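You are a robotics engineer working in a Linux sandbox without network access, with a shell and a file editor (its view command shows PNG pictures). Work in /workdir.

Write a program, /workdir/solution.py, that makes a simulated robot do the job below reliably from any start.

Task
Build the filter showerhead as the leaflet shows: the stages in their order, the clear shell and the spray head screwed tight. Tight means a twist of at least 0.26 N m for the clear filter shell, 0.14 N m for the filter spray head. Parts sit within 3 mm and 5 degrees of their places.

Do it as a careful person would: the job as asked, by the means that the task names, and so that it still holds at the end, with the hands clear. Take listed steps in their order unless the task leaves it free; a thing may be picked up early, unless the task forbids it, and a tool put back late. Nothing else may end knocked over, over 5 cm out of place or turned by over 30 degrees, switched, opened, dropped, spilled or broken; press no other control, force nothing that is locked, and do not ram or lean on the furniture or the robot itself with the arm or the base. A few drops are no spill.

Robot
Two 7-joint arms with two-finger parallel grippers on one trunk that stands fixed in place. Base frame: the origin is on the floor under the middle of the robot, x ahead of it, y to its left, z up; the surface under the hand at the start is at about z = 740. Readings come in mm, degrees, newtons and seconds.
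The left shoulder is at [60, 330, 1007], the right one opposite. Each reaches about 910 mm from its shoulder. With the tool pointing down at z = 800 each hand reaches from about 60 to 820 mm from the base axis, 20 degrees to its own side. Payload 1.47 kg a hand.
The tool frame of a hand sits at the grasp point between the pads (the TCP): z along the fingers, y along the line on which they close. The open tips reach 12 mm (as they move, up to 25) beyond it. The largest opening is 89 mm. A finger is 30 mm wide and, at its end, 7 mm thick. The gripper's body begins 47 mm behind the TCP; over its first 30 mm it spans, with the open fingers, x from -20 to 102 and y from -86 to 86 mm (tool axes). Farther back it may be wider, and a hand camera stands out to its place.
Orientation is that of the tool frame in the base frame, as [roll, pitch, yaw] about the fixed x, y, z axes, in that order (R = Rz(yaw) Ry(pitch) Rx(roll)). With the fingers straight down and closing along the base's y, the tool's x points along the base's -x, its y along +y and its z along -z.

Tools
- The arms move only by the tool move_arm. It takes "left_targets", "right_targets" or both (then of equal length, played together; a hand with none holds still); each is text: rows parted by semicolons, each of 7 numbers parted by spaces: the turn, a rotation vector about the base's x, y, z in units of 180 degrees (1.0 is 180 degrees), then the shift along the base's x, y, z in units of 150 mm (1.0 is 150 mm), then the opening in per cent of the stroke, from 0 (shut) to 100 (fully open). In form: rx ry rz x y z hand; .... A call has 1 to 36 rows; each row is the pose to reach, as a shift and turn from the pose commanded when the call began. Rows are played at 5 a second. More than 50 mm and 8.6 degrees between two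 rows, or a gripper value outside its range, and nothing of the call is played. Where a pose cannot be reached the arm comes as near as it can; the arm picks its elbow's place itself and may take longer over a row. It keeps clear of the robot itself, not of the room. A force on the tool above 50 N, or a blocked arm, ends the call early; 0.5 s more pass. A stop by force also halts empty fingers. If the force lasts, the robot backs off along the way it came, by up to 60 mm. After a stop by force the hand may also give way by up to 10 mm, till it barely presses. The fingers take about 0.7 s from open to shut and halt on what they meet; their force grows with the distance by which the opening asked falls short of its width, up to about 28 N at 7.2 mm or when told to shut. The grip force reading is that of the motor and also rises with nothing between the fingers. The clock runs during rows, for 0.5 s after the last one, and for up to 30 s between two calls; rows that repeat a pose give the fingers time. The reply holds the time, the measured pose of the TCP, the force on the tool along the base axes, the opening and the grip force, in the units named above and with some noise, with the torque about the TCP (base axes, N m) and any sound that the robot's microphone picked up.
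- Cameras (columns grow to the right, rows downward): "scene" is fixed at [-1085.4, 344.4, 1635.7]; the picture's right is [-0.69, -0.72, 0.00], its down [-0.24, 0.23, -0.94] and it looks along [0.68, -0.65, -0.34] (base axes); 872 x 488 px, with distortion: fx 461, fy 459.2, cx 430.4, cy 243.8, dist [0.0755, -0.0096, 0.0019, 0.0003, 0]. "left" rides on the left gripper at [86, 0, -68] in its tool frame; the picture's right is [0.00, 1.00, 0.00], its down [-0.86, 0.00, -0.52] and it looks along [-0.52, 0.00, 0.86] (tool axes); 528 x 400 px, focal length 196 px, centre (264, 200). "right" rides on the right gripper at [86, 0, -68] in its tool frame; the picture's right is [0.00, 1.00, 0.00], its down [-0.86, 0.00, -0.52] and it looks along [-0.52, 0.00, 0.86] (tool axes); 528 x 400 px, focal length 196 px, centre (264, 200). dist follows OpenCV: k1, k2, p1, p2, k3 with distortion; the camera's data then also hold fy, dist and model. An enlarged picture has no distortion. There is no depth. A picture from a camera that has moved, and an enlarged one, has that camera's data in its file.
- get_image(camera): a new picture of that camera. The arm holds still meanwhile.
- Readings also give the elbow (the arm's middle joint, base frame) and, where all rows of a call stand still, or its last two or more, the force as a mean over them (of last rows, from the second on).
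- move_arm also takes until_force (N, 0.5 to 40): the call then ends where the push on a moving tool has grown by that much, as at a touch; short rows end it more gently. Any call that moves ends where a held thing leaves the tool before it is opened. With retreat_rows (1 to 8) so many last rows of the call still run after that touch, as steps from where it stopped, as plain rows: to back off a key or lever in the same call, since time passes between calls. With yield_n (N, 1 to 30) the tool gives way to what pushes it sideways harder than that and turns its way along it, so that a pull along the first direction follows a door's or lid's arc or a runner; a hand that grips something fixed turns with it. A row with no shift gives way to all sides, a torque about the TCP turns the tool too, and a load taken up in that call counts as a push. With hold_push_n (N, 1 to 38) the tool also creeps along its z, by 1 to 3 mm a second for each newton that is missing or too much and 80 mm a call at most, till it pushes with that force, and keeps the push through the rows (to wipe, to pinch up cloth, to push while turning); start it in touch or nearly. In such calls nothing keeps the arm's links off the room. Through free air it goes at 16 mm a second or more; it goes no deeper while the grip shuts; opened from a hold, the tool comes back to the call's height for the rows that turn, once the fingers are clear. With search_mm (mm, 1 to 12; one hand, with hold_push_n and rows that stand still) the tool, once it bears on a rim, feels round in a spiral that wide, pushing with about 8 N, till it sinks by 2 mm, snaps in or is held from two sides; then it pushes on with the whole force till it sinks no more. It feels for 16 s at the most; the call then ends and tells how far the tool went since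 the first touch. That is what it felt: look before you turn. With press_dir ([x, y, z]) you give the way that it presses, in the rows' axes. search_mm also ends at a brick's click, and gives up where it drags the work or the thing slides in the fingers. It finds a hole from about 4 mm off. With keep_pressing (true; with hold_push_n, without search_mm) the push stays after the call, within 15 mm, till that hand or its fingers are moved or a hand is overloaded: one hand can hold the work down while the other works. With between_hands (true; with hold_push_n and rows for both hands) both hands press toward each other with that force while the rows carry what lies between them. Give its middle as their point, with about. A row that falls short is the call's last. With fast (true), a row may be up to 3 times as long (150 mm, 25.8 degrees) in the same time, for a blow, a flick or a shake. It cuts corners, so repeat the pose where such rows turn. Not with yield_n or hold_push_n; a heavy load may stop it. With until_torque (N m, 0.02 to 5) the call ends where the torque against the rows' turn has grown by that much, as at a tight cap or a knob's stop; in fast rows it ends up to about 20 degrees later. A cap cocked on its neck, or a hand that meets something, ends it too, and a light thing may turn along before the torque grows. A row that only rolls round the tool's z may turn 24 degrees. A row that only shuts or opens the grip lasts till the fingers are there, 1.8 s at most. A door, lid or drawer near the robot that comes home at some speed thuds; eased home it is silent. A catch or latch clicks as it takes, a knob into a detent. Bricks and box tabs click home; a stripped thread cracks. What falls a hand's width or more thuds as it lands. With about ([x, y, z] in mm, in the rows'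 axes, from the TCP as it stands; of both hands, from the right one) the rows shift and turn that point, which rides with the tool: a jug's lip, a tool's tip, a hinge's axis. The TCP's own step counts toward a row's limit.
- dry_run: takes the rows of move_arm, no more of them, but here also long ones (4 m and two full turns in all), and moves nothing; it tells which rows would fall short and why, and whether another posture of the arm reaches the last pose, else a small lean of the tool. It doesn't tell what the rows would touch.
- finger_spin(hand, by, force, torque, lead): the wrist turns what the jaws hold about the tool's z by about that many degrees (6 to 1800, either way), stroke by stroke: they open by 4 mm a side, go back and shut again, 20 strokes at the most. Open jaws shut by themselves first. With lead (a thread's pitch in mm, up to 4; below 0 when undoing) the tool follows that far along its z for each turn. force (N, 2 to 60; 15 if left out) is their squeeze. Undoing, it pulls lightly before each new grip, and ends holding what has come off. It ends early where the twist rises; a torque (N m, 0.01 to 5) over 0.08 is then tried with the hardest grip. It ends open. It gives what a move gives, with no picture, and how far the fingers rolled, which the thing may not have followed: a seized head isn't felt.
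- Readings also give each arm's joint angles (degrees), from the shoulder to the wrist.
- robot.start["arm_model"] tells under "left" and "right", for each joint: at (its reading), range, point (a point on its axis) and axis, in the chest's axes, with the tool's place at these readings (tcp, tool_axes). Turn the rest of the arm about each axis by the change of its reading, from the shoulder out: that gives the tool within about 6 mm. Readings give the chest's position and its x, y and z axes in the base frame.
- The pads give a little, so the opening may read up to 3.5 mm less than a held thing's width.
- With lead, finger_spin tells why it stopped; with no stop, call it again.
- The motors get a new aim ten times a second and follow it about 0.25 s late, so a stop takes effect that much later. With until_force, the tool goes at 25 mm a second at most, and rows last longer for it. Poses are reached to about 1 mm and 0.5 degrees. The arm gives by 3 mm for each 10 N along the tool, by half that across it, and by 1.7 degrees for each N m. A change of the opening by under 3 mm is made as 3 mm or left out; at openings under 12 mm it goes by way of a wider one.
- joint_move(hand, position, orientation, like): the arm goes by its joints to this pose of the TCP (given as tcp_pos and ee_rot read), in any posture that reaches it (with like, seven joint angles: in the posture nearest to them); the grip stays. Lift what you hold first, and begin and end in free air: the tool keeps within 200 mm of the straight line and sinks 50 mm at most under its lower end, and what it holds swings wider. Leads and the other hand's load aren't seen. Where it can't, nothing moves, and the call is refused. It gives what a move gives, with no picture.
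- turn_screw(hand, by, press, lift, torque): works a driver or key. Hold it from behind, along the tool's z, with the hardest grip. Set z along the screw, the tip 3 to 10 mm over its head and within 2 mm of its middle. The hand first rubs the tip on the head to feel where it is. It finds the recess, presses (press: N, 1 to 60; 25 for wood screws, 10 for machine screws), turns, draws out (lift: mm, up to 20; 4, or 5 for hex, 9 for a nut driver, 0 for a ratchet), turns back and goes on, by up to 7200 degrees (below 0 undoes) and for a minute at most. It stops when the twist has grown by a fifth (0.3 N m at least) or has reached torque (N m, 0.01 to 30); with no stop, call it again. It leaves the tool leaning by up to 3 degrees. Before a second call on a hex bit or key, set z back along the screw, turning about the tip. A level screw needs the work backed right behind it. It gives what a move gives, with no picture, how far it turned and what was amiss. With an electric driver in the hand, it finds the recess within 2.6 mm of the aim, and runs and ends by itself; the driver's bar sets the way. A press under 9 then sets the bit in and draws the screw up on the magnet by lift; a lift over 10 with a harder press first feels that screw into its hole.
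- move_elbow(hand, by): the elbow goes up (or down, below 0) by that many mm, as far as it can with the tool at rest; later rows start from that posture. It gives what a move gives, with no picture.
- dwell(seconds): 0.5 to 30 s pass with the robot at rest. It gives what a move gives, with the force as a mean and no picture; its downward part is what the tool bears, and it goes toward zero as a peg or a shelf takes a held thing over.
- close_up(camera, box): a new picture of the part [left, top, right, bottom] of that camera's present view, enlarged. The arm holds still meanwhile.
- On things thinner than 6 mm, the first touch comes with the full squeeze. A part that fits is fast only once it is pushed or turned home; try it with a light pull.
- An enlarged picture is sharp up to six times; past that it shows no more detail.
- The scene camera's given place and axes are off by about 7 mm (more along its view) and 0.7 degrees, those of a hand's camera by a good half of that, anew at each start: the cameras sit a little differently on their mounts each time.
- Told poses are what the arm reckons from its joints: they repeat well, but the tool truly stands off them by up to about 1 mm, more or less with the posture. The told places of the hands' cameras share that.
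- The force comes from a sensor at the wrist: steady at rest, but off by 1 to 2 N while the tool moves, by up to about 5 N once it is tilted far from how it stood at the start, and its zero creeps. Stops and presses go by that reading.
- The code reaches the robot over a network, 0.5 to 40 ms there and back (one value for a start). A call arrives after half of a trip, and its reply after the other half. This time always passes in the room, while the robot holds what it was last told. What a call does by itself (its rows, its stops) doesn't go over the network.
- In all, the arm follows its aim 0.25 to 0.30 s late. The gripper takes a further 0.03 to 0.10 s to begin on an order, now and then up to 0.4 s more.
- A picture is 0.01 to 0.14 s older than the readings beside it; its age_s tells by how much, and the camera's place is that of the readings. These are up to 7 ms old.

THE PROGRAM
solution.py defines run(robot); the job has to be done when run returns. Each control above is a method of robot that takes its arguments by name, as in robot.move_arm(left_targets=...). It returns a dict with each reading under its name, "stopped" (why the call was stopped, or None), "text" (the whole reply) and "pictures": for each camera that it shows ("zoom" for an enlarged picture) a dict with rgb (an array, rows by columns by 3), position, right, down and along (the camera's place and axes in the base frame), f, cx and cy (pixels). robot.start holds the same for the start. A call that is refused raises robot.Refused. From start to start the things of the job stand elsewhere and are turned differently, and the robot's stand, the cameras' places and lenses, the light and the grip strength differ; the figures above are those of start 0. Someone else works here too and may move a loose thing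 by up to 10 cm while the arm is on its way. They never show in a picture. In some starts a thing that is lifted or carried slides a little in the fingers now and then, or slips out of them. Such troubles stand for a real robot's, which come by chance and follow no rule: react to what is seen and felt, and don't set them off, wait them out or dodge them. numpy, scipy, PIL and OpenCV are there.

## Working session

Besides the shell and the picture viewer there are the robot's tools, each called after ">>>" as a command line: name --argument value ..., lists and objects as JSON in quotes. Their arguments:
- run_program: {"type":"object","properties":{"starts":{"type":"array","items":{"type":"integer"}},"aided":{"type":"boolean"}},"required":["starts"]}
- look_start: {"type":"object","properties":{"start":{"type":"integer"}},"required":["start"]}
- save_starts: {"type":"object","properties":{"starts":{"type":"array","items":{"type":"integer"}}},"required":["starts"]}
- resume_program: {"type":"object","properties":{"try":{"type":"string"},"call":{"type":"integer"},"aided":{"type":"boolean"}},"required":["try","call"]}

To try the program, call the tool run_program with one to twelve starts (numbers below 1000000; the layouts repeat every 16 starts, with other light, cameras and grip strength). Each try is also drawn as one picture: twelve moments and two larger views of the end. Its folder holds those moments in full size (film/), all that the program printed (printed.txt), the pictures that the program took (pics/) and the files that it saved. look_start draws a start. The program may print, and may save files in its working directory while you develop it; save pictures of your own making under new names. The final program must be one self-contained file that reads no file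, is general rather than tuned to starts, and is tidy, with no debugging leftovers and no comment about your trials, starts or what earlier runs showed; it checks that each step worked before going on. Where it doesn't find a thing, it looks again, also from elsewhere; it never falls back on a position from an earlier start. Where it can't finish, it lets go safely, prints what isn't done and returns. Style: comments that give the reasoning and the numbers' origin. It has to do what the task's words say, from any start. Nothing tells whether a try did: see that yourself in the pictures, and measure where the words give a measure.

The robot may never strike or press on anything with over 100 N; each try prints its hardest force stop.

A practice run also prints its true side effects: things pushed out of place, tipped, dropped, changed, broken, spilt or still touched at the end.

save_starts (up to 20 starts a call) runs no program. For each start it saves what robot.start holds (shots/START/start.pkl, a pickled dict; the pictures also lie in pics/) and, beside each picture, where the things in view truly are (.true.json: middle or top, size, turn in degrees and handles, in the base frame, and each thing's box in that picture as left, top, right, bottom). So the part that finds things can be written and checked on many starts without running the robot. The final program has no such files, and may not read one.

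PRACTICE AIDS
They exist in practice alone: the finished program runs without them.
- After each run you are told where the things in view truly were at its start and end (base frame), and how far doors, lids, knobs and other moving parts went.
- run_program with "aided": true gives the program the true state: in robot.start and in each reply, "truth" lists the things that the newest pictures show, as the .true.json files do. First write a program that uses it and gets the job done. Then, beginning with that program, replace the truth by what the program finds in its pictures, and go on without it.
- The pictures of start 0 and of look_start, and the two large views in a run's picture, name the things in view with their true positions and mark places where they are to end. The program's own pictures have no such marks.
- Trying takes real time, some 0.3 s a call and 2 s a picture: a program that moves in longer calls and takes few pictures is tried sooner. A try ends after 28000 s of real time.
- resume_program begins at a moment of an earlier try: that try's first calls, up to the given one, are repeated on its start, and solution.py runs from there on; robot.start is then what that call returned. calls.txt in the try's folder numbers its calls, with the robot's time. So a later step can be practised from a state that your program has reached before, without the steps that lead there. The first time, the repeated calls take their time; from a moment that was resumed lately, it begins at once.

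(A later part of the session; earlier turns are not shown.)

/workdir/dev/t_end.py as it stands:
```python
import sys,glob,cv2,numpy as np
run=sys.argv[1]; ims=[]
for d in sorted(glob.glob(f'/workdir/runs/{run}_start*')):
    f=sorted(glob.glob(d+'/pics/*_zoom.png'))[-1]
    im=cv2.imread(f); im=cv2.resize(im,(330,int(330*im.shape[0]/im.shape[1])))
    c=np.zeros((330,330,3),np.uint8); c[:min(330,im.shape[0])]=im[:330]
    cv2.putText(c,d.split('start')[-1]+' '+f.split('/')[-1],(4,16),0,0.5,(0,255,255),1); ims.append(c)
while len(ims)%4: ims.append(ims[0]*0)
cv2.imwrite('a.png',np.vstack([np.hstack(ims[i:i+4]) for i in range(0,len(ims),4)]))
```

>>> run_program --starts '[1100,1101,1102,1103,1104,1105,1106,1107,1108,1109,1110,1111]'

```text
start 1100: the program ran to its end; ended at 1032 s after 593 calls; force stops 0; side effects: none; picture: runs/111_start1100/film.png
truly, at the start (base frame, mm): shower filter base middle [491.0, -80.0, 809.0], turned 139.0 degrees; filter housing seal middle [499.0, 56.0, 757.0], turned -90.0 degrees; steel filter screen middle [498.0, 146.0, 758.0], turned -90.0 degrees; cotton filter stage middle [647.0, -387.0, 747.0], turned 178.0 degrees; copper filter stage middle [678.0, 118.0, 755.0], turned -147.0 degrees; carbon filter stage middle [436.0, -229.0, 755.0], turned -109.0 degrees; mineral filter stage middle [580.0, 47.0, 755.0], turned 83.0 degrees; steel filter screen middle [502.0, -284.0, 758.0], turned -90.0 degrees; flow restrictor middle [582.0, -162.0, 757.0], turned -112.0 degrees; clear filter shell middle [666.0, -115.0, 776.0], turned 41.0 degrees; filter spray head middle [705.0, -14.0, 780.0], turned 127.0 degrees; brown work board middle [585.0, -68.0, 752.0], turned -90.0 degrees
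truly, at the end (base frame, mm): shower filter base middle [610.0, -68.0, 809.0], turned 147.0 degrees; filter housing seal middle [611.0, -68.0, 780.0], turned -94.0 degrees; steel filter screen middle [610.0, -68.0, 854.0], turned -92.0 degrees; cotton filter stage middle [610.0, -68.0, 803.0], turned 147.0 degrees; copper filter stage middle [611.0, -68.0, 817.0], turned -151.0 degrees; carbon filter stage middle [611.0, -68.0, 831.0], turned -116.0 degrees; mineral filter stage middle [610.0, -68.0, 845.0], turned 80.0 degrees; steel filter screen middle [610.0, -68.0, 794.0], turned -93.0 degrees; clear filter shell middle [611.0, -68.0, 837.0], turned -89.0 degrees; filter spray head middle [611.0, -68.0, 916.0], turned 123.0 degrees
The base is in its place.
The seal is in its place.
The lower screen is in its place.
The cotton stage is in its place.
The copper stage is in its place.
The carbon stage is in its place.
The mineral stage is in its place.
The upper screen is in its place.
The shell is tightened with 0.59 N m.
The shell is in its place.
The restrictor is in its place.
The spray head is tightened with 0.36 N m.
The spray head is in its place.
The showerhead is built.

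start 1101: the program ran to its end; ended at 959 s after 553 calls; force stops 0; side effects: none; picture: runs/111_start1101/film.png
truly, at the start (base frame, mm): shower filter base middle [305.0, 77.0, 809.0], turned -93.0 degrees; filter housing seal middle [309.0, 184.0, 757.0], turned -90.0 degrees; steel filter screen middle [309.0, 275.0, 758.0], turned -90.0 degrees; cotton filter stage middle [508.0, -177.0, 755.0], turned -176.0 degrees; copper filter stage middle [526.0, 310.0, 755.0], turned -126.0 degrees; carbon filter stage middle [231.0, 6.0, 754.0], turned -16.0 degrees; mineral filter stage middle [389.0, 290.0, 755.0], turned 119.0 degrees; steel filter screen middle [309.0, -155.0, 758.0], turned -90.0 degrees; flow restrictor middle [227.0, -86.0, 749.0], turned -176.0 degrees; clear filter shell middle [448.0, -43.0, 776.0], turned 165.0 degrees; filter spray head middle [465.0, 153.0, 780.0], turned -178.0 degrees; shower filter leaflet middle [682.0, -2.0, 873.0], turned -92.0 degrees; brown work board middle [394.0, 60.0, 752.0], turned -90.0 degrees
truly, at the end (base frame, mm): shower filter base middle [419.0, 60.0, 809.0], turned -93.0 degrees; filter housing seal middle [420.0, 60.0, 780.0], turned -108.0 degrees; steel filter screen middle [419.0, 60.0, 794.0], turned -162.0 degrees; cotton filter stage middle [420.0, 60.0, 803.0], turned 121.0 degrees; copper filter stage middle [420.0, 60.0, 817.0], turned -126.0 degrees; carbon filter stage middle [419.0, 60.0, 831.0], turned 82.0 degrees; mineral filter stage middle [420.0, 60.0, 845.0], turned 106.0 degrees; steel filter screen middle [420.0, 60.0, 854.0], turned -94.0 degrees; flow restrictor middle [419.0, 60.0, 895.0], turned -175.0 degrees; clear filter shell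 middle [419.0, 60.0, 837.0], turned -109.0 degrees; filter spray head middle [419.0, 60.0, 916.0], turned 29.0 degrees
The base is in its place.
The seal is in its place.
The lower screen is in its place.
The cotton stage is in its place.
The copper stage is in its place.
The carbon stage is in its place.
The mineral stage is in its place.
The upper screen is in its place.
The shell is tightened with 0.47 N m.
The shell is in its place.
The restrictor is in its place.
The spray head is tightened with 0.29 N m.
The spray head is in its place.
The showerhead is built.

start 1102: the program ran to its end; ended at 879 s after 525 calls; force stops 0; side effects: none; picture: runs/111_start1102/film.png
truly, at the start (base frame, mm): shower filter base middle [456.0, -63.0, 809.0], turned -76.0 degrees; filter housing seal middle [403.0, 82.0, 757.0], turned -89.0 degrees; steel filter screen middle [401.0, 172.0, 758.0], turned -89.0 degrees; cotton filter stage middle [489.0, -276.0, 755.0], turned -3.0 degrees; copper filter stage middle [586.0, 234.0, 753.0], turned -115.0 degrees; carbon filter stage middle [341.0, -234.0, 755.0], turned 35.0 degrees; mineral filter stage middle [493.0, 94.0, 755.0], turned -89.0 degrees; steel filter screen middle [410.0, -257.0, 758.0], turned -89.0 degrees; flow restrictor middle [375.0, -48.0, 757.0], turned -89.0 degrees; clear filter shell middle [613.0, -146.0, 776.0], turned 121.0 degrees; filter spray head middle [615.0, 13.0, 780.0], turned -152.0 degrees; brown work board middle [491.0, -41.0, 752.0], turned -89.0 degrees
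truly, at the end (base frame, mm): shower filter base middle [516.0, -40.0, 809.0], turned -92.0 degrees; filter housing seal middle [516.0, -40.0, 780.0], turned -108.0 degrees; steel filter screen middle [515.0, -40.0, 854.0], turned -92.0 degrees; cotton filter stage middle [516.0, -40.0, 803.0], turned -6.0 degrees; copper filter stage middle [516.0, -41.0, 817.0], turned -117.0 degrees; carbon filter stage middle [516.0, -40.0, 831.0], turned 31.0 degrees; mineral filter stage middle [515.0, -40.0, 845.0], turned -63.0 degrees; flow restrictor middle [515.0, -40.0, 895.0], turned -92.0 degrees; clear filter shell middle [516.0, -40.0, 837.0], turned 63.0 degrees; filter spray head middle [516.0, -40.0, 916.0], turned -109.0 degrees
The base is in its place.
The seal is in its place.
The lower screen is in its place.
The cotton stage is in its place.
The copper stage is in its place.
The carbon stage is in its place.
The mineral stage is in its place.
The upper screen is in its place.
The shell is tightened with 0.74 N m.
The shell is in its place.
The restrictor is in its place.
The spray head is tightened with 0.36 N m.
The spray head is in its place.
The showerhead is built.

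start 1103: the program ran to its end; ended at 1034 s after 577 calls; force stops 0; side effects: none; picture: runs/111_start1103/film.png
truly, at the start (base frame, mm): shower filter base middle [312.0, 15.0, 809.0], turned 27.0 degrees; filter housing seal middle [309.0, 134.0, 757.0], turned -90.0 degrees; steel filter screen middle [309.0, 225.0, 758.0], turned -90.0 degrees; cotton filter stage middle [339.0, -287.0, 747.0], turned -55.0 degrees; copper filter stage middle [485.0, 306.0, 747.0], turned -75.0 degrees; carbon filter stage middle [433.0, -125.0, 755.0], turned 142.0 degrees; mineral filter stage middle [392.0, 303.0, 747.0], turned -31.0 degrees; steel filter screen middle [309.0, -205.0, 758.0], turned -90.0 degrees; flow restrictor middle [256.0, -254.0, 757.0], turned 142.0 degrees; clear filter shell middle [496.0, 42.0, 776.0], turned 146.0 degrees; filter spray head middle [482.0, 191.0, 780.0], turned -115.0 degrees; shower filter leaflet middle [695.0, 12.0, 873.0], turned -84.0 degrees; brown work board middle [394.0, 10.0, 752.0], turned -90.0 degrees
truly, at the end (base frame, mm): shower filter base middle [419.0, 10.0, 809.0], turned 27.0 degrees; filter housing seal middle [420.0, 9.0, 780.0], turned -110.0 degrees; steel filter screen middle [419.0, 10.0, 854.0], turned -95.0 degrees; cotton filter stage middle [420.0, 10.0, 803.0], turned -59.0 degrees; copper filter stage middle [419.0, 10.0, 817.0], turned 116.0 degrees; carbon filter stage middle [419.0, 10.0, 831.0], turned 139.0 degrees; mineral filter stage middle [419.0, 10.0, 845.0], turned -34.0 degrees; clear filter shell middle [419.0, 10.0, 837.0], turned 99.0 degrees; filter spray head middle [419.0, 10.0, 916.0], turned -117.0 degrees
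The base is in its place.
The seal is in its place.
The lower screen is in its place.
The cotton stage is in its place.
The copper stage is in its place.
Trouble with the carbon stage: it is no longer between the fingers.
The carbon stage is in its place.
The mineral stage is in its place.
The upper screen is in its place.
The shell is tightened with 0.56 N m.
The shell is in its place.
The restrictor is in its place.
The spray head is tightened with 0.28 N m.
The spray head is in its place.
The showerhead is built.

start 1104: the program ran to its end; ended at 966 s after 555 calls; force stops 0; side effects: none; picture: runs/111_start1104/film.png
truly, at the start (base frame, mm): shower filter base middle [439.0, -185.0, 809.0], turned -15.0 degrees; filter housing seal middle [448.0, 34.0, 757.0], turned -89.0 degrees; steel filter screen middle [447.0, 125.0, 758.0], turned -89.0 degrees; cotton filter stage middle [646.0, -382.0, 747.0], turned 108.0 degrees; copper filter stage middle [664.0, 129.0, 755.0], turned 54.0 degrees; carbon filter stage middle [522.0, -178.0, 755.0], turned -167.0 degrees; mineral filter stage middle [576.0, 146.0, 755.0], turned -135.0 degrees; steel filter screen middle [453.0, -305.0, 758.0], turned -89.0 degrees; flow restrictor middle [386.0, -38.0, 757.0], turned -21.0 degrees; clear filter shell middle [607.0, -228.0, 776.0], turned -129.0 degrees; filter spray head middle [654.0, -1.0, 780.0], turned -99.0 degrees; brown work board middle [535.0, -89.0, 752.0], turned -89.0 degrees
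truly, at the end (base frame, mm): shower filter base middle [560.0, -89.0, 809.0], turned -32.0 degrees; filter housing seal middle [561.0, -89.0, 780.0], turned -108.0 degrees; steel filter screen middle [560.0, -88.0, 854.0], turned -91.0 degrees; cotton filter stage middle [561.0, -89.0, 803.0], turned 109.0 degrees; copper filter stage middle [560.0, -89.0, 817.0], turned 111.0 degrees; carbon filter stage middle [560.0, -88.0, 831.0], turned 156.0 degrees; mineral filter stage middle [560.0, -88.0, 845.0], turned -136.0 degrees; flow restrictor middle [560.0, -89.0, 895.0], turned -23.0 degrees; clear filter shell middle [560.0, -89.0, 837.0], turned 65.0 degrees; filter spray head middle [560.0, -89.0, 916.0], turned -101.0 degrees
The base is in its place.
The seal is in its place.
The lower screen is in its place.
Trouble with the cotton stage: it is no longer between the fingers.
The cotton stage is in its place.
The copper stage is in its place.
The carbon stage is in its place.
The mineral stage is in its place.
The upper screen is in its place.
The shell is tightened with 0.65 N m.
The shell is in its place.
The restrictor is in its place.
The spray head is tightened with 0.38 N m.
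The spray head is in its place.
The showerhead is built.

start 1105: the program ran to its end; ended at 921 s after 526 calls; force stops 0; side effects: none; picture: runs/111_start1105/film.png
truly, at the start (base frame, mm): shower filter base middle [290.0, -61.0, 809.0], turned -109.0 degrees; filter housing seal middle [359.0, 134.0, 757.0], turned -90.0 degrees; steel filter screen middle [359.0, 225.0, 758.0], turned -90.0 degrees; cotton filter stage middle [530.0, -254.0, 755.0], turned -17.0 degrees; copper filter stage middle [560.0, 23.0, 755.0], turned 51.0 degrees; carbon filter stage middle [434.0, -77.0, 755.0], turned 95.0 degrees; mineral filter stage middle [415.0, 302.0, 747.0], turned -29.0 degrees; steel filter screen middle [359.0, -205.0, 758.0], turned -90.0 degrees; flow restrictor middle [298.0, 3.0, 757.0], turned -118.0 degrees; clear filter shell middle [523.0, -97.0, 776.0], turned -48.0 degrees; filter spray head middle [518.0, 167.0, 780.0], turned 16.0 degrees; brown work board middle [444.0, 10.0, 752.0], turned -90.0 degrees; shower filter leaflet middle [754.0, 7.0, 873.0], turned -97.0 degrees
truly, at the end (base frame, mm): shower filter base middle [469.0, 10.0, 809.0], turned -93.0 degrees; filter housing seal middle [470.0, 10.0, 780.0], turned -107.0 degrees; steel filter screen middle [470.0, 10.0, 794.0], turned -100.0 degrees; cotton filter stage middle [469.0, 10.0, 803.0], turned -23.0 degrees; copper filter stage middle [470.0, 10.0, 817.0], turned 93.0 degrees; carbon filter stage middle [469.0, 9.0, 831.0], turned 137.0 degrees; mineral filter stage middle [469.0, 10.0, 845.0], turned -32.0 degrees; steel filter screen middle [469.0, 10.0, 854.0], turned -95.0 degrees; flow restrictor middle [469.0, 10.0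, 895.0], turned -116.0 degrees; clear filter shell middle [469.0, 10.0, 837.0], turned 63.0 degrees; filter spray head middle [469.0, 10.0, 916.0], turned 9.0 degrees
The base is in its place.
The seal is in its place.
The lower screen is in its place.
The cotton stage is in its place.
The copper stage is in its place.
The carbon stage is in its place.
The mineral stage is in its place.
The upper screen is in its place.
The shell is tightened with 0.59 N m.
The shell is in its place.
The restrictor is in its place.
The spray head is tightened with 0.34 N m.
The spray head is in its place.
The showerhead is built.

start 1106: the program ran to its end; ended at 964 s after 551 calls; force stops 0; side effects: none; picture: runs/111_start1106/film.png
truly, at the start (base frame, mm): shower filter base middle [480.0, -146.0, 809.0], turned -80.0 degrees; filter housing seal middle [443.0, -18.0, 757.0], turned -92.0 degrees; steel filter screen middle [446.0, 73.0, 758.0], turned -92.0 degrees; cotton filter stage middle [674.0, -412.0, 754.0], turned -47.0 degrees; copper filter stage middle [605.0, 23.0, 755.0], turned -136.0 degrees; carbon filter stage middle [538.0, -240.0, 755.0], turned 88.0 degrees; mineral filter stage middle [514.0, 152.0, 747.0], turned 65.0 degrees; steel filter screen middle [434.0, -357.0, 758.0], turned -92.0 degrees; flow restrictor middle [476.0, -214.0, 757.0], turned -156.0 degrees; clear filter shell middle [648.0, -291.0, 775.0], turned 177.0 degrees; filter spray head middle [639.0, -203.0, 780.0], turned 4.0 degrees; brown work board middle [525.0, -145.0, 752.0], turned -92.0 degrees
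truly, at the end (base frame, mm): shower filter base middle [550.0, -145.0, 809.0], turned -95.0 degrees; filter housing seal middle [551.0, -145.0, 780.0], turned -95.0 degrees; steel filter screen middle [550.0, -146.0, 794.0], turned -93.0 degrees; cotton filter stage middle [551.0, -145.0, 803.0], turned -102.0 degrees; copper filter stage middle [550.0, -145.0, 817.0], turned -139.0 degrees; carbon filter stage middle [550.0, -145.0, 831.0], turned 40.0 degrees; mineral filter stage middle [550.0, -145.0, 845.0], turned 63.0 degrees; steel filter screen middle [550.0, -145.0, 854.0], turned -95.0 degrees; clear filter shell middle [550.0, -145.0, 837.0], turned 76.0 degrees; filter spray head middle [550.0, -145.0, 916.0], turned 122.0 degrees
The base is in its place.
The seal is in its place.
The lower screen is in its place.
The cotton stage is in its place.
The copper stage is in its place.
The carbon stage is in its place.
The mineral stage is in its place.
The upper screen is in its place.
The shell is tightened with 0.55 N m.
The shell is in its place.
The restrictor is in its place.
The spray head is tightened with 0.31 N m.
The spray head is in its place.
The showerhead is built.

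start 1107: the program ran to its end; ended at 876 s after 510 calls; force stops 0; side effects: none; picture: runs/111_start1107/film.png
truly, at the start (base frame, mm): shower filter base middle [364.0, -72.0, 809.0], turned 13.0 degrees; filter housing seal middle [405.0, 139.0, 757.0], turned -91.0 degrees; steel filter screen middle [406.0, 230.0, 758.0], turned -90.0 degrees; cotton filter stage middle [623.0, -264.0, 752.0], turned -20.0 degrees; copper filter stage middle [633.0, -40.0, 755.0], turned 92.0 degrees; carbon filter stage middle [491.0, -67.0, 755.0], turned 36.0 degrees; mineral filter stage middle [516.0, 103.0, 755.0], turned -43.0 degrees; steel filter screen middle [402.0, -200.0, 758.0], turned -90.0 degrees; flow restrictor middle [337.0, 39.0, 757.0], turned -106.0 degrees; clear filter shell middle [624.0, -130.0, 776.0], turned 90.0 degrees; filter spray head middle [656.0, 296.0, 772.0], turned 175.0 degrees; brown work board middle [489.0, 14.0, 752.0], turned -90.0 degrees
truly, at the end (base frame, mm): shower filter base middle [514.0, 14.0, 809.0], turned 26.0 degrees; filter housing seal middle [515.0, 14.0, 780.0], turned -81.0 degrees; steel filter screen middle [514.0, 13.0, 794.0], turned -103.0 degrees; cotton filter stage middle [515.0, 14.0, 803.0], turned -26.0 degrees; copper filter stage middle [514.0, 14.0, 817.0], turned 89.0 degrees; carbon filter stage middle [514.0, 14.0, 831.0], turned 48.0 degrees; mineral filter stage middle [514.0, 14.0, 845.0], turned -87.0 degrees; steel filter screen middle [514.0, 14.0, 854.0], turned -94.0 degrees; flow restrictor middle [514.0, 14.0, 895.0], turned -108.0 degrees; clear filter shell middle [514.0, 14.0, 837.0], turned -116.0 degrees; filter spray head middle [514.0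, 14.0, 916.0], turned 173.0 degrees
truly, parts that move: heated towel rail switch slides from 0 (shut) to 13 (open) mm: 0 at the start, 0 to 0 on the way, 0 at the end
The base is in its place.
The seal is in its place.
The lower screen is in its place.
The cotton stage is in its place.
The copper stage is in its place.
The carbon stage is in its place.
The mineral stage is in its place.
The upper screen is in its place.
The shell is tightened with 0.47 N m.
The shell is in its place.
The restrictor is in its place.
The spray head is tightened with 0.36 N m.
The spray head is in its place.
The showerhead is built.

start 1108: the program ran to its end; ended at 1073 s after 563 calls; force stops 0; side effects: none; picture: runs/111_start1108/film.png
truly, at the start (base frame, mm): shower filter base middle [446.0, -40.0, 809.0], turned 58.0 degrees; filter housing seal middle [498.0, 59.0, 757.0], turned -89.0 degrees; steel filter screen middle [496.0, 149.0, 758.0], turned -89.0 degrees; cotton filter stage middle [695.0, -384.0, 747.0], turned 97.0 degrees; copper filter stage middle [728.0, -4.0, 755.0], turned -76.0 degrees; carbon filter stage middle [528.0, -51.0, 755.0], turned -95.0 degrees; mineral filter stage middle [571.0, 68.0, 755.0], turned -169.0 degrees; steel filter screen middle [504.0, -281.0, 758.0], turned -89.0 degrees; flow restrictor middle [431.0, -201.0, 757.0], turned -105.0 degrees; clear filter shell middle [654.0, -200.0, 776.0], turned -179.0 degrees; filter spray head middle [672.0, -84.0, 780.0], turned 10.0 degrees; brown work board middle [585.0, -64.0, 752.0], turned -89.0 degrees
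truly, at the end (base frame, mm): shower filter base middle [610.0, -64.0, 809.0], turned -32.0 degrees; filter housing seal middle [611.0, -63.0, 780.0], turned -92.0 degrees; steel filter screen middle [611.0, -64.0, 794.0], turned -32.0 degrees; cotton filter stage middle [610.0, -64.0, 803.0], turned 154.0 degrees; copper filter stage middle [610.0, -63.0, 817.0], turned -19.0 degrees; carbon filter stage middle [610.0, -63.0, 831.0], turned -112.0 degrees; mineral filter stage middle [610.0, -64.0, 845.0], turned -170.0 degrees; steel filter screen middle [610.0, -64.0, 854.0], turned -92.0 degrees; clear filter shell middle [610.0, -64.0, 837.0], turned -175.0 degrees; filter spray head middle [610.0, -64.0, 916.0], turned 128.0 degrees
The base is in its place.
The seal is in its place.
The lower screen is in its place.
The cotton stage is in its place.
The copper stage is in its place.
The carbon stage is in its place.
The mineral stage is in its place.
The upper screen is in its place.
The shell is tightened with 0.50 N m.
The shell is in its place.
The restrictor is in its place.
The spray head is tightened with 0.31 N m.
The spray head is in its place.
The showerhead is built.

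start 1109: the program ran to its end; ended at 960 s after 554 calls; force stops 0; side effects: none; picture: runs/111_start1109/film.png
truly, at the start (base frame, mm): shower filter base middle [323.0, -137.0, 809.0], turned 119.0 degrees; filter housing seal middle [359.0, 34.0, 757.0], turned -90.0 degrees; steel filter screen middle [359.0, 125.0, 758.0], turned -90.0 degrees; cotton filter stage middle [438.0, -396.0, 747.0], turned -150.0 degrees; copper filter stage middle [529.0, 199.0, 747.0], turned 80.0 degrees; carbon filter stage middle [426.0, -170.0, 755.0], turned 9.0 degrees; mineral filter stage middle [430.0, 155.0, 755.0], turned 25.0 degrees; steel filter screen middle [359.0, -305.0, 758.0], turned -90.0 degrees; flow restrictor middle [377.0, -28.0, 757.0], turned -120.0 degrees; clear filter shell middle [554.0, -167.0, 776.0], turned 110.0 degrees; filter spray head middle [529.0, 108.0, 780.0], turned -128.0 degrees; brown work board middle [444.0, -90.0, 752.0], turned -90.0 degrees; shower filter leaflet middle [732.0, -96.0, 873.0], turned -92.0 degrees
truly, at the end (base frame, mm): shower filter base middle [469.0, -90.0, 809.0], turned 87.0 degrees; filter housing seal middle [470.0, -90.0, 780.0], turned 9.0 degrees; steel filter screen middle [469.0, -90.0, 854.0], turned -81.0 degrees; cotton filter stage middle [469.0, -90.0, 803.0], turned -144.0 degrees; copper filter stage middle [468.0, -90.0, 817.0], turned -91.0 degrees; carbon filter stage middle [469.0, -90.0, 831.0], turned 92.0 degrees; mineral filter stage middle [468.0, -90.0, 845.0], turned 31.0 degrees; steel filter screen middle [469.0, -90.0, 794.0], turned -85.0 degrees; flow restrictor middle [469.0, -90.0, 895.0], turned -106.0 degrees; clear filter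 shell middle [469.0, -90.0, 837.0], turned -83.0 degrees; filter spray head middle [469.0, -90.0, 916.0], turned -129.0 degrees
The base is in its place.
The seal is in its place.
The lower screen is in its place.
The cotton stage is in its place.
The copper stage is in its place.
The carbon stage is in its place.
Trouble with the mineral stage: it is no longer between the fingers.
The mineral stage is in its place.
The upper screen is in its place.
The shell is tightened with 0.57 N m.
The shell is in its place.
The restrictor is in its place.
The spray head is tightened with 0.49 N m.
The spray head is in its place.
The showerhead is built.

start 1110: the program ran to its end; ended at 1248 s after 710 calls; force stops 0; side effects: none; picture: runs/111_start1110/film.png
truly, at the start (base frame, mm): shower filter base middle [340.0, 6.0, 809.0], turned -81.0 degrees; filter housing seal middle [359.0, 84.0, 757.0], turned -90.0 degrees; steel filter screen middle [359.0, 175.0, 758.0], turned -90.0 degrees; cotton filter stage middle [578.0, -199.0, 755.0], turned -50.0 degrees; copper filter stage middle [507.0, 267.0, 747.0], turned 11.0 degrees; carbon filter stage middle [386.0, -134.0, 755.0], turned 153.0 degrees; mineral filter stage middle [477.0, 158.0, 755.0], turned 78.0 degrees; steel filter screen middle [359.0, -255.0, 758.0], turned -90.0 degrees; flow restrictor middle [438.0, -137.0, 757.0], turned -26.0 degrees; clear filter shell middle [566.0, -114.0, 776.0], turned -123.0 degrees; filter spray head middle [586.0, 222.0, 780.0], turned -98.0 degrees; brown work board middle [444.0, -40.0, 752.0], turned -90.0 degrees; shower filter leaflet middle [749.0, -10.0, 873.0], turned -93.0 degrees
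truly, at the end (base frame, mm): shower filter base middle [469.0, -40.0, 809.0], turned -93.0 degrees; filter housing seal middle [470.0, -40.0, 780.0], turned -108.0 degrees; steel filter screen middle [470.0, -40.0, 794.0], turned -94.0 degrees; cotton filter stage middle [470.0, -40.0, 803.0], turned 101.0 degrees; copper filter stage middle [470.0, -40.0, 817.0], turned 153.0 degrees; carbon filter stage middle [469.0, -40.0, 831.0], turned 89.0 degrees; mineral filter stage middle [469.0, -40.0, 845.0], turned 63.0 degrees; steel filter screen middle [469.0, -41.0, 854.0], turned -99.0 degrees; flow restrictor middle [469.0, -40.0, 895.0], turned -97.0 degrees; clear filter shell middle [469.0, -40.0, 837.0], turned 65.0 degrees; filter spray head middle [469.0, -40.0, 916.0], turned -103.0 degrees
The base is in its place.
The seal is in its place.
The lower screen is in its place.
The cotton stage is in its place.
The copper stage is in its place.
The carbon stage is in its place.
Trouble with the mineral stage: the arm was stopped on its way: stopped in row 5 (left hand): the held thing left the tool; the commanded pose is now the measured one.
The carbon stage is in its place.
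The mineral stage is in its place.
The upper screen is in its place.
The shell is tightened with 0.59 N m.
The shell is in its place.
Trouble with the restrictor: the arm was stopped on its way: stopped in row 5 (right hand): the held thing left the tool; the commanded pose is now the measured one.
The shell is in its place.
Trouble with the restrictor: it lies the other way round.
Trouble with the restrictor: it lies the other way round.
The restrictor is in its place.
Trouble with the spray head: the arm was stopped on its way: stopped in row 6 (left hand): the held thing left the tool; the commanded pose is now the measured one.
The restrictor is in its place.
The spray head is tightened with 0.31 N m.
The spray head is in its place.
The showerhead is built.

start 1111: the program ran to its end; ended at 1033 s after 567 calls; force stops 0; side effects: none; picture: runs/111_start1111/film.png
truly, at the start (base frame, mm): shower filter base middle [410.0, -99.0, 809.0], turned 176.0 degrees; filter housing seal middle [459.0, 84.0, 757.0], turned -90.0 degrees; steel filter screen middle [459.0, 175.0, 758.0], turned -90.0 degrees; cotton filter stage middle [584.0, -214.0, 755.0], turned 146.0 degrees; copper filter stage middle [644.0, 143.0, 755.0], turned 143.0 degrees; carbon filter stage middle [376.0, -21.0, 753.0], turned -38.0 degrees; mineral filter stage middle [565.0, 113.0, 755.0], turned -95.0 degrees; steel filter screen middle [459.0, -255.0, 758.0], turned -90.0 degrees; flow restrictor middle [376.0, -269.0, 749.0], turned 75.0 degrees; clear filter shell middle [667.0, -61.0, 776.0], turned -7.0 degrees; filter spray head middle [602.0, 286.0, 772.0], turned 7.0 degrees; brown work board middle [544.0, -40.0, 752.0], turned -90.0 degrees
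truly, at the end (base frame, mm): shower filter base middle [569.0, -40.0, 809.0], turned 147.0 degrees; filter housing seal middle [570.0, -40.0, 780.0], turned -93.0 degrees; steel filter screen middle [569.0, -40.0, 794.0], turned -93.0 degrees; cotton filter stage middle [569.0, -41.0, 803.0], turned 143.0 degrees; copper filter stage middle [569.0, -41.0, 817.0], turned 140.0 degrees; carbon filter stage middle [569.0, -40.0, 831.0], turned -54.0 degrees; mineral filter stage middle [569.0, -40.0, 845.0], turned -97.0 degrees; steel filter screen middle [569.0, -40.0, 854.0], turned 100.0 degrees; clear filter shell middle [569.0, -40.0, 837.0], turned -82.0 degrees; filter spray head middle [569.0, -40.0, 916.0], turned 5.0 degrees
truly, parts that move: heated towel rail switch slides from 0 (shut) to 13 (open) mm: 0 at the start, 0 to 0 on the way, 0 at the end
The base is in its place.
The seal is in its place.
The lower screen is in its place.
The cotton stage is in its place.
The copper stage is in its place.
Trouble with the carbon stage: the arm was stopped on its way: stopped in row 9 (right hand): the held thing left the tool; the commanded pose is now the measured one.
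The copper stage is in its place.
Trouble with the carbon stage: it is no longer between the fingers.
The carbon stage is in its place.
The mineral stage is in its place.
The upper screen is in its place.
The shell is tightened with 0.48 N m.
The shell is in its place.
The restrictor is in its place.
The spray head is tightened with 0.27 N m.
The spray head is in its place.
The showerhead is built.
```

```bash
cd /workdir/dev && OMP_NUM_THREADS=1 python t_end.py 111
```

```text
(no output)
```

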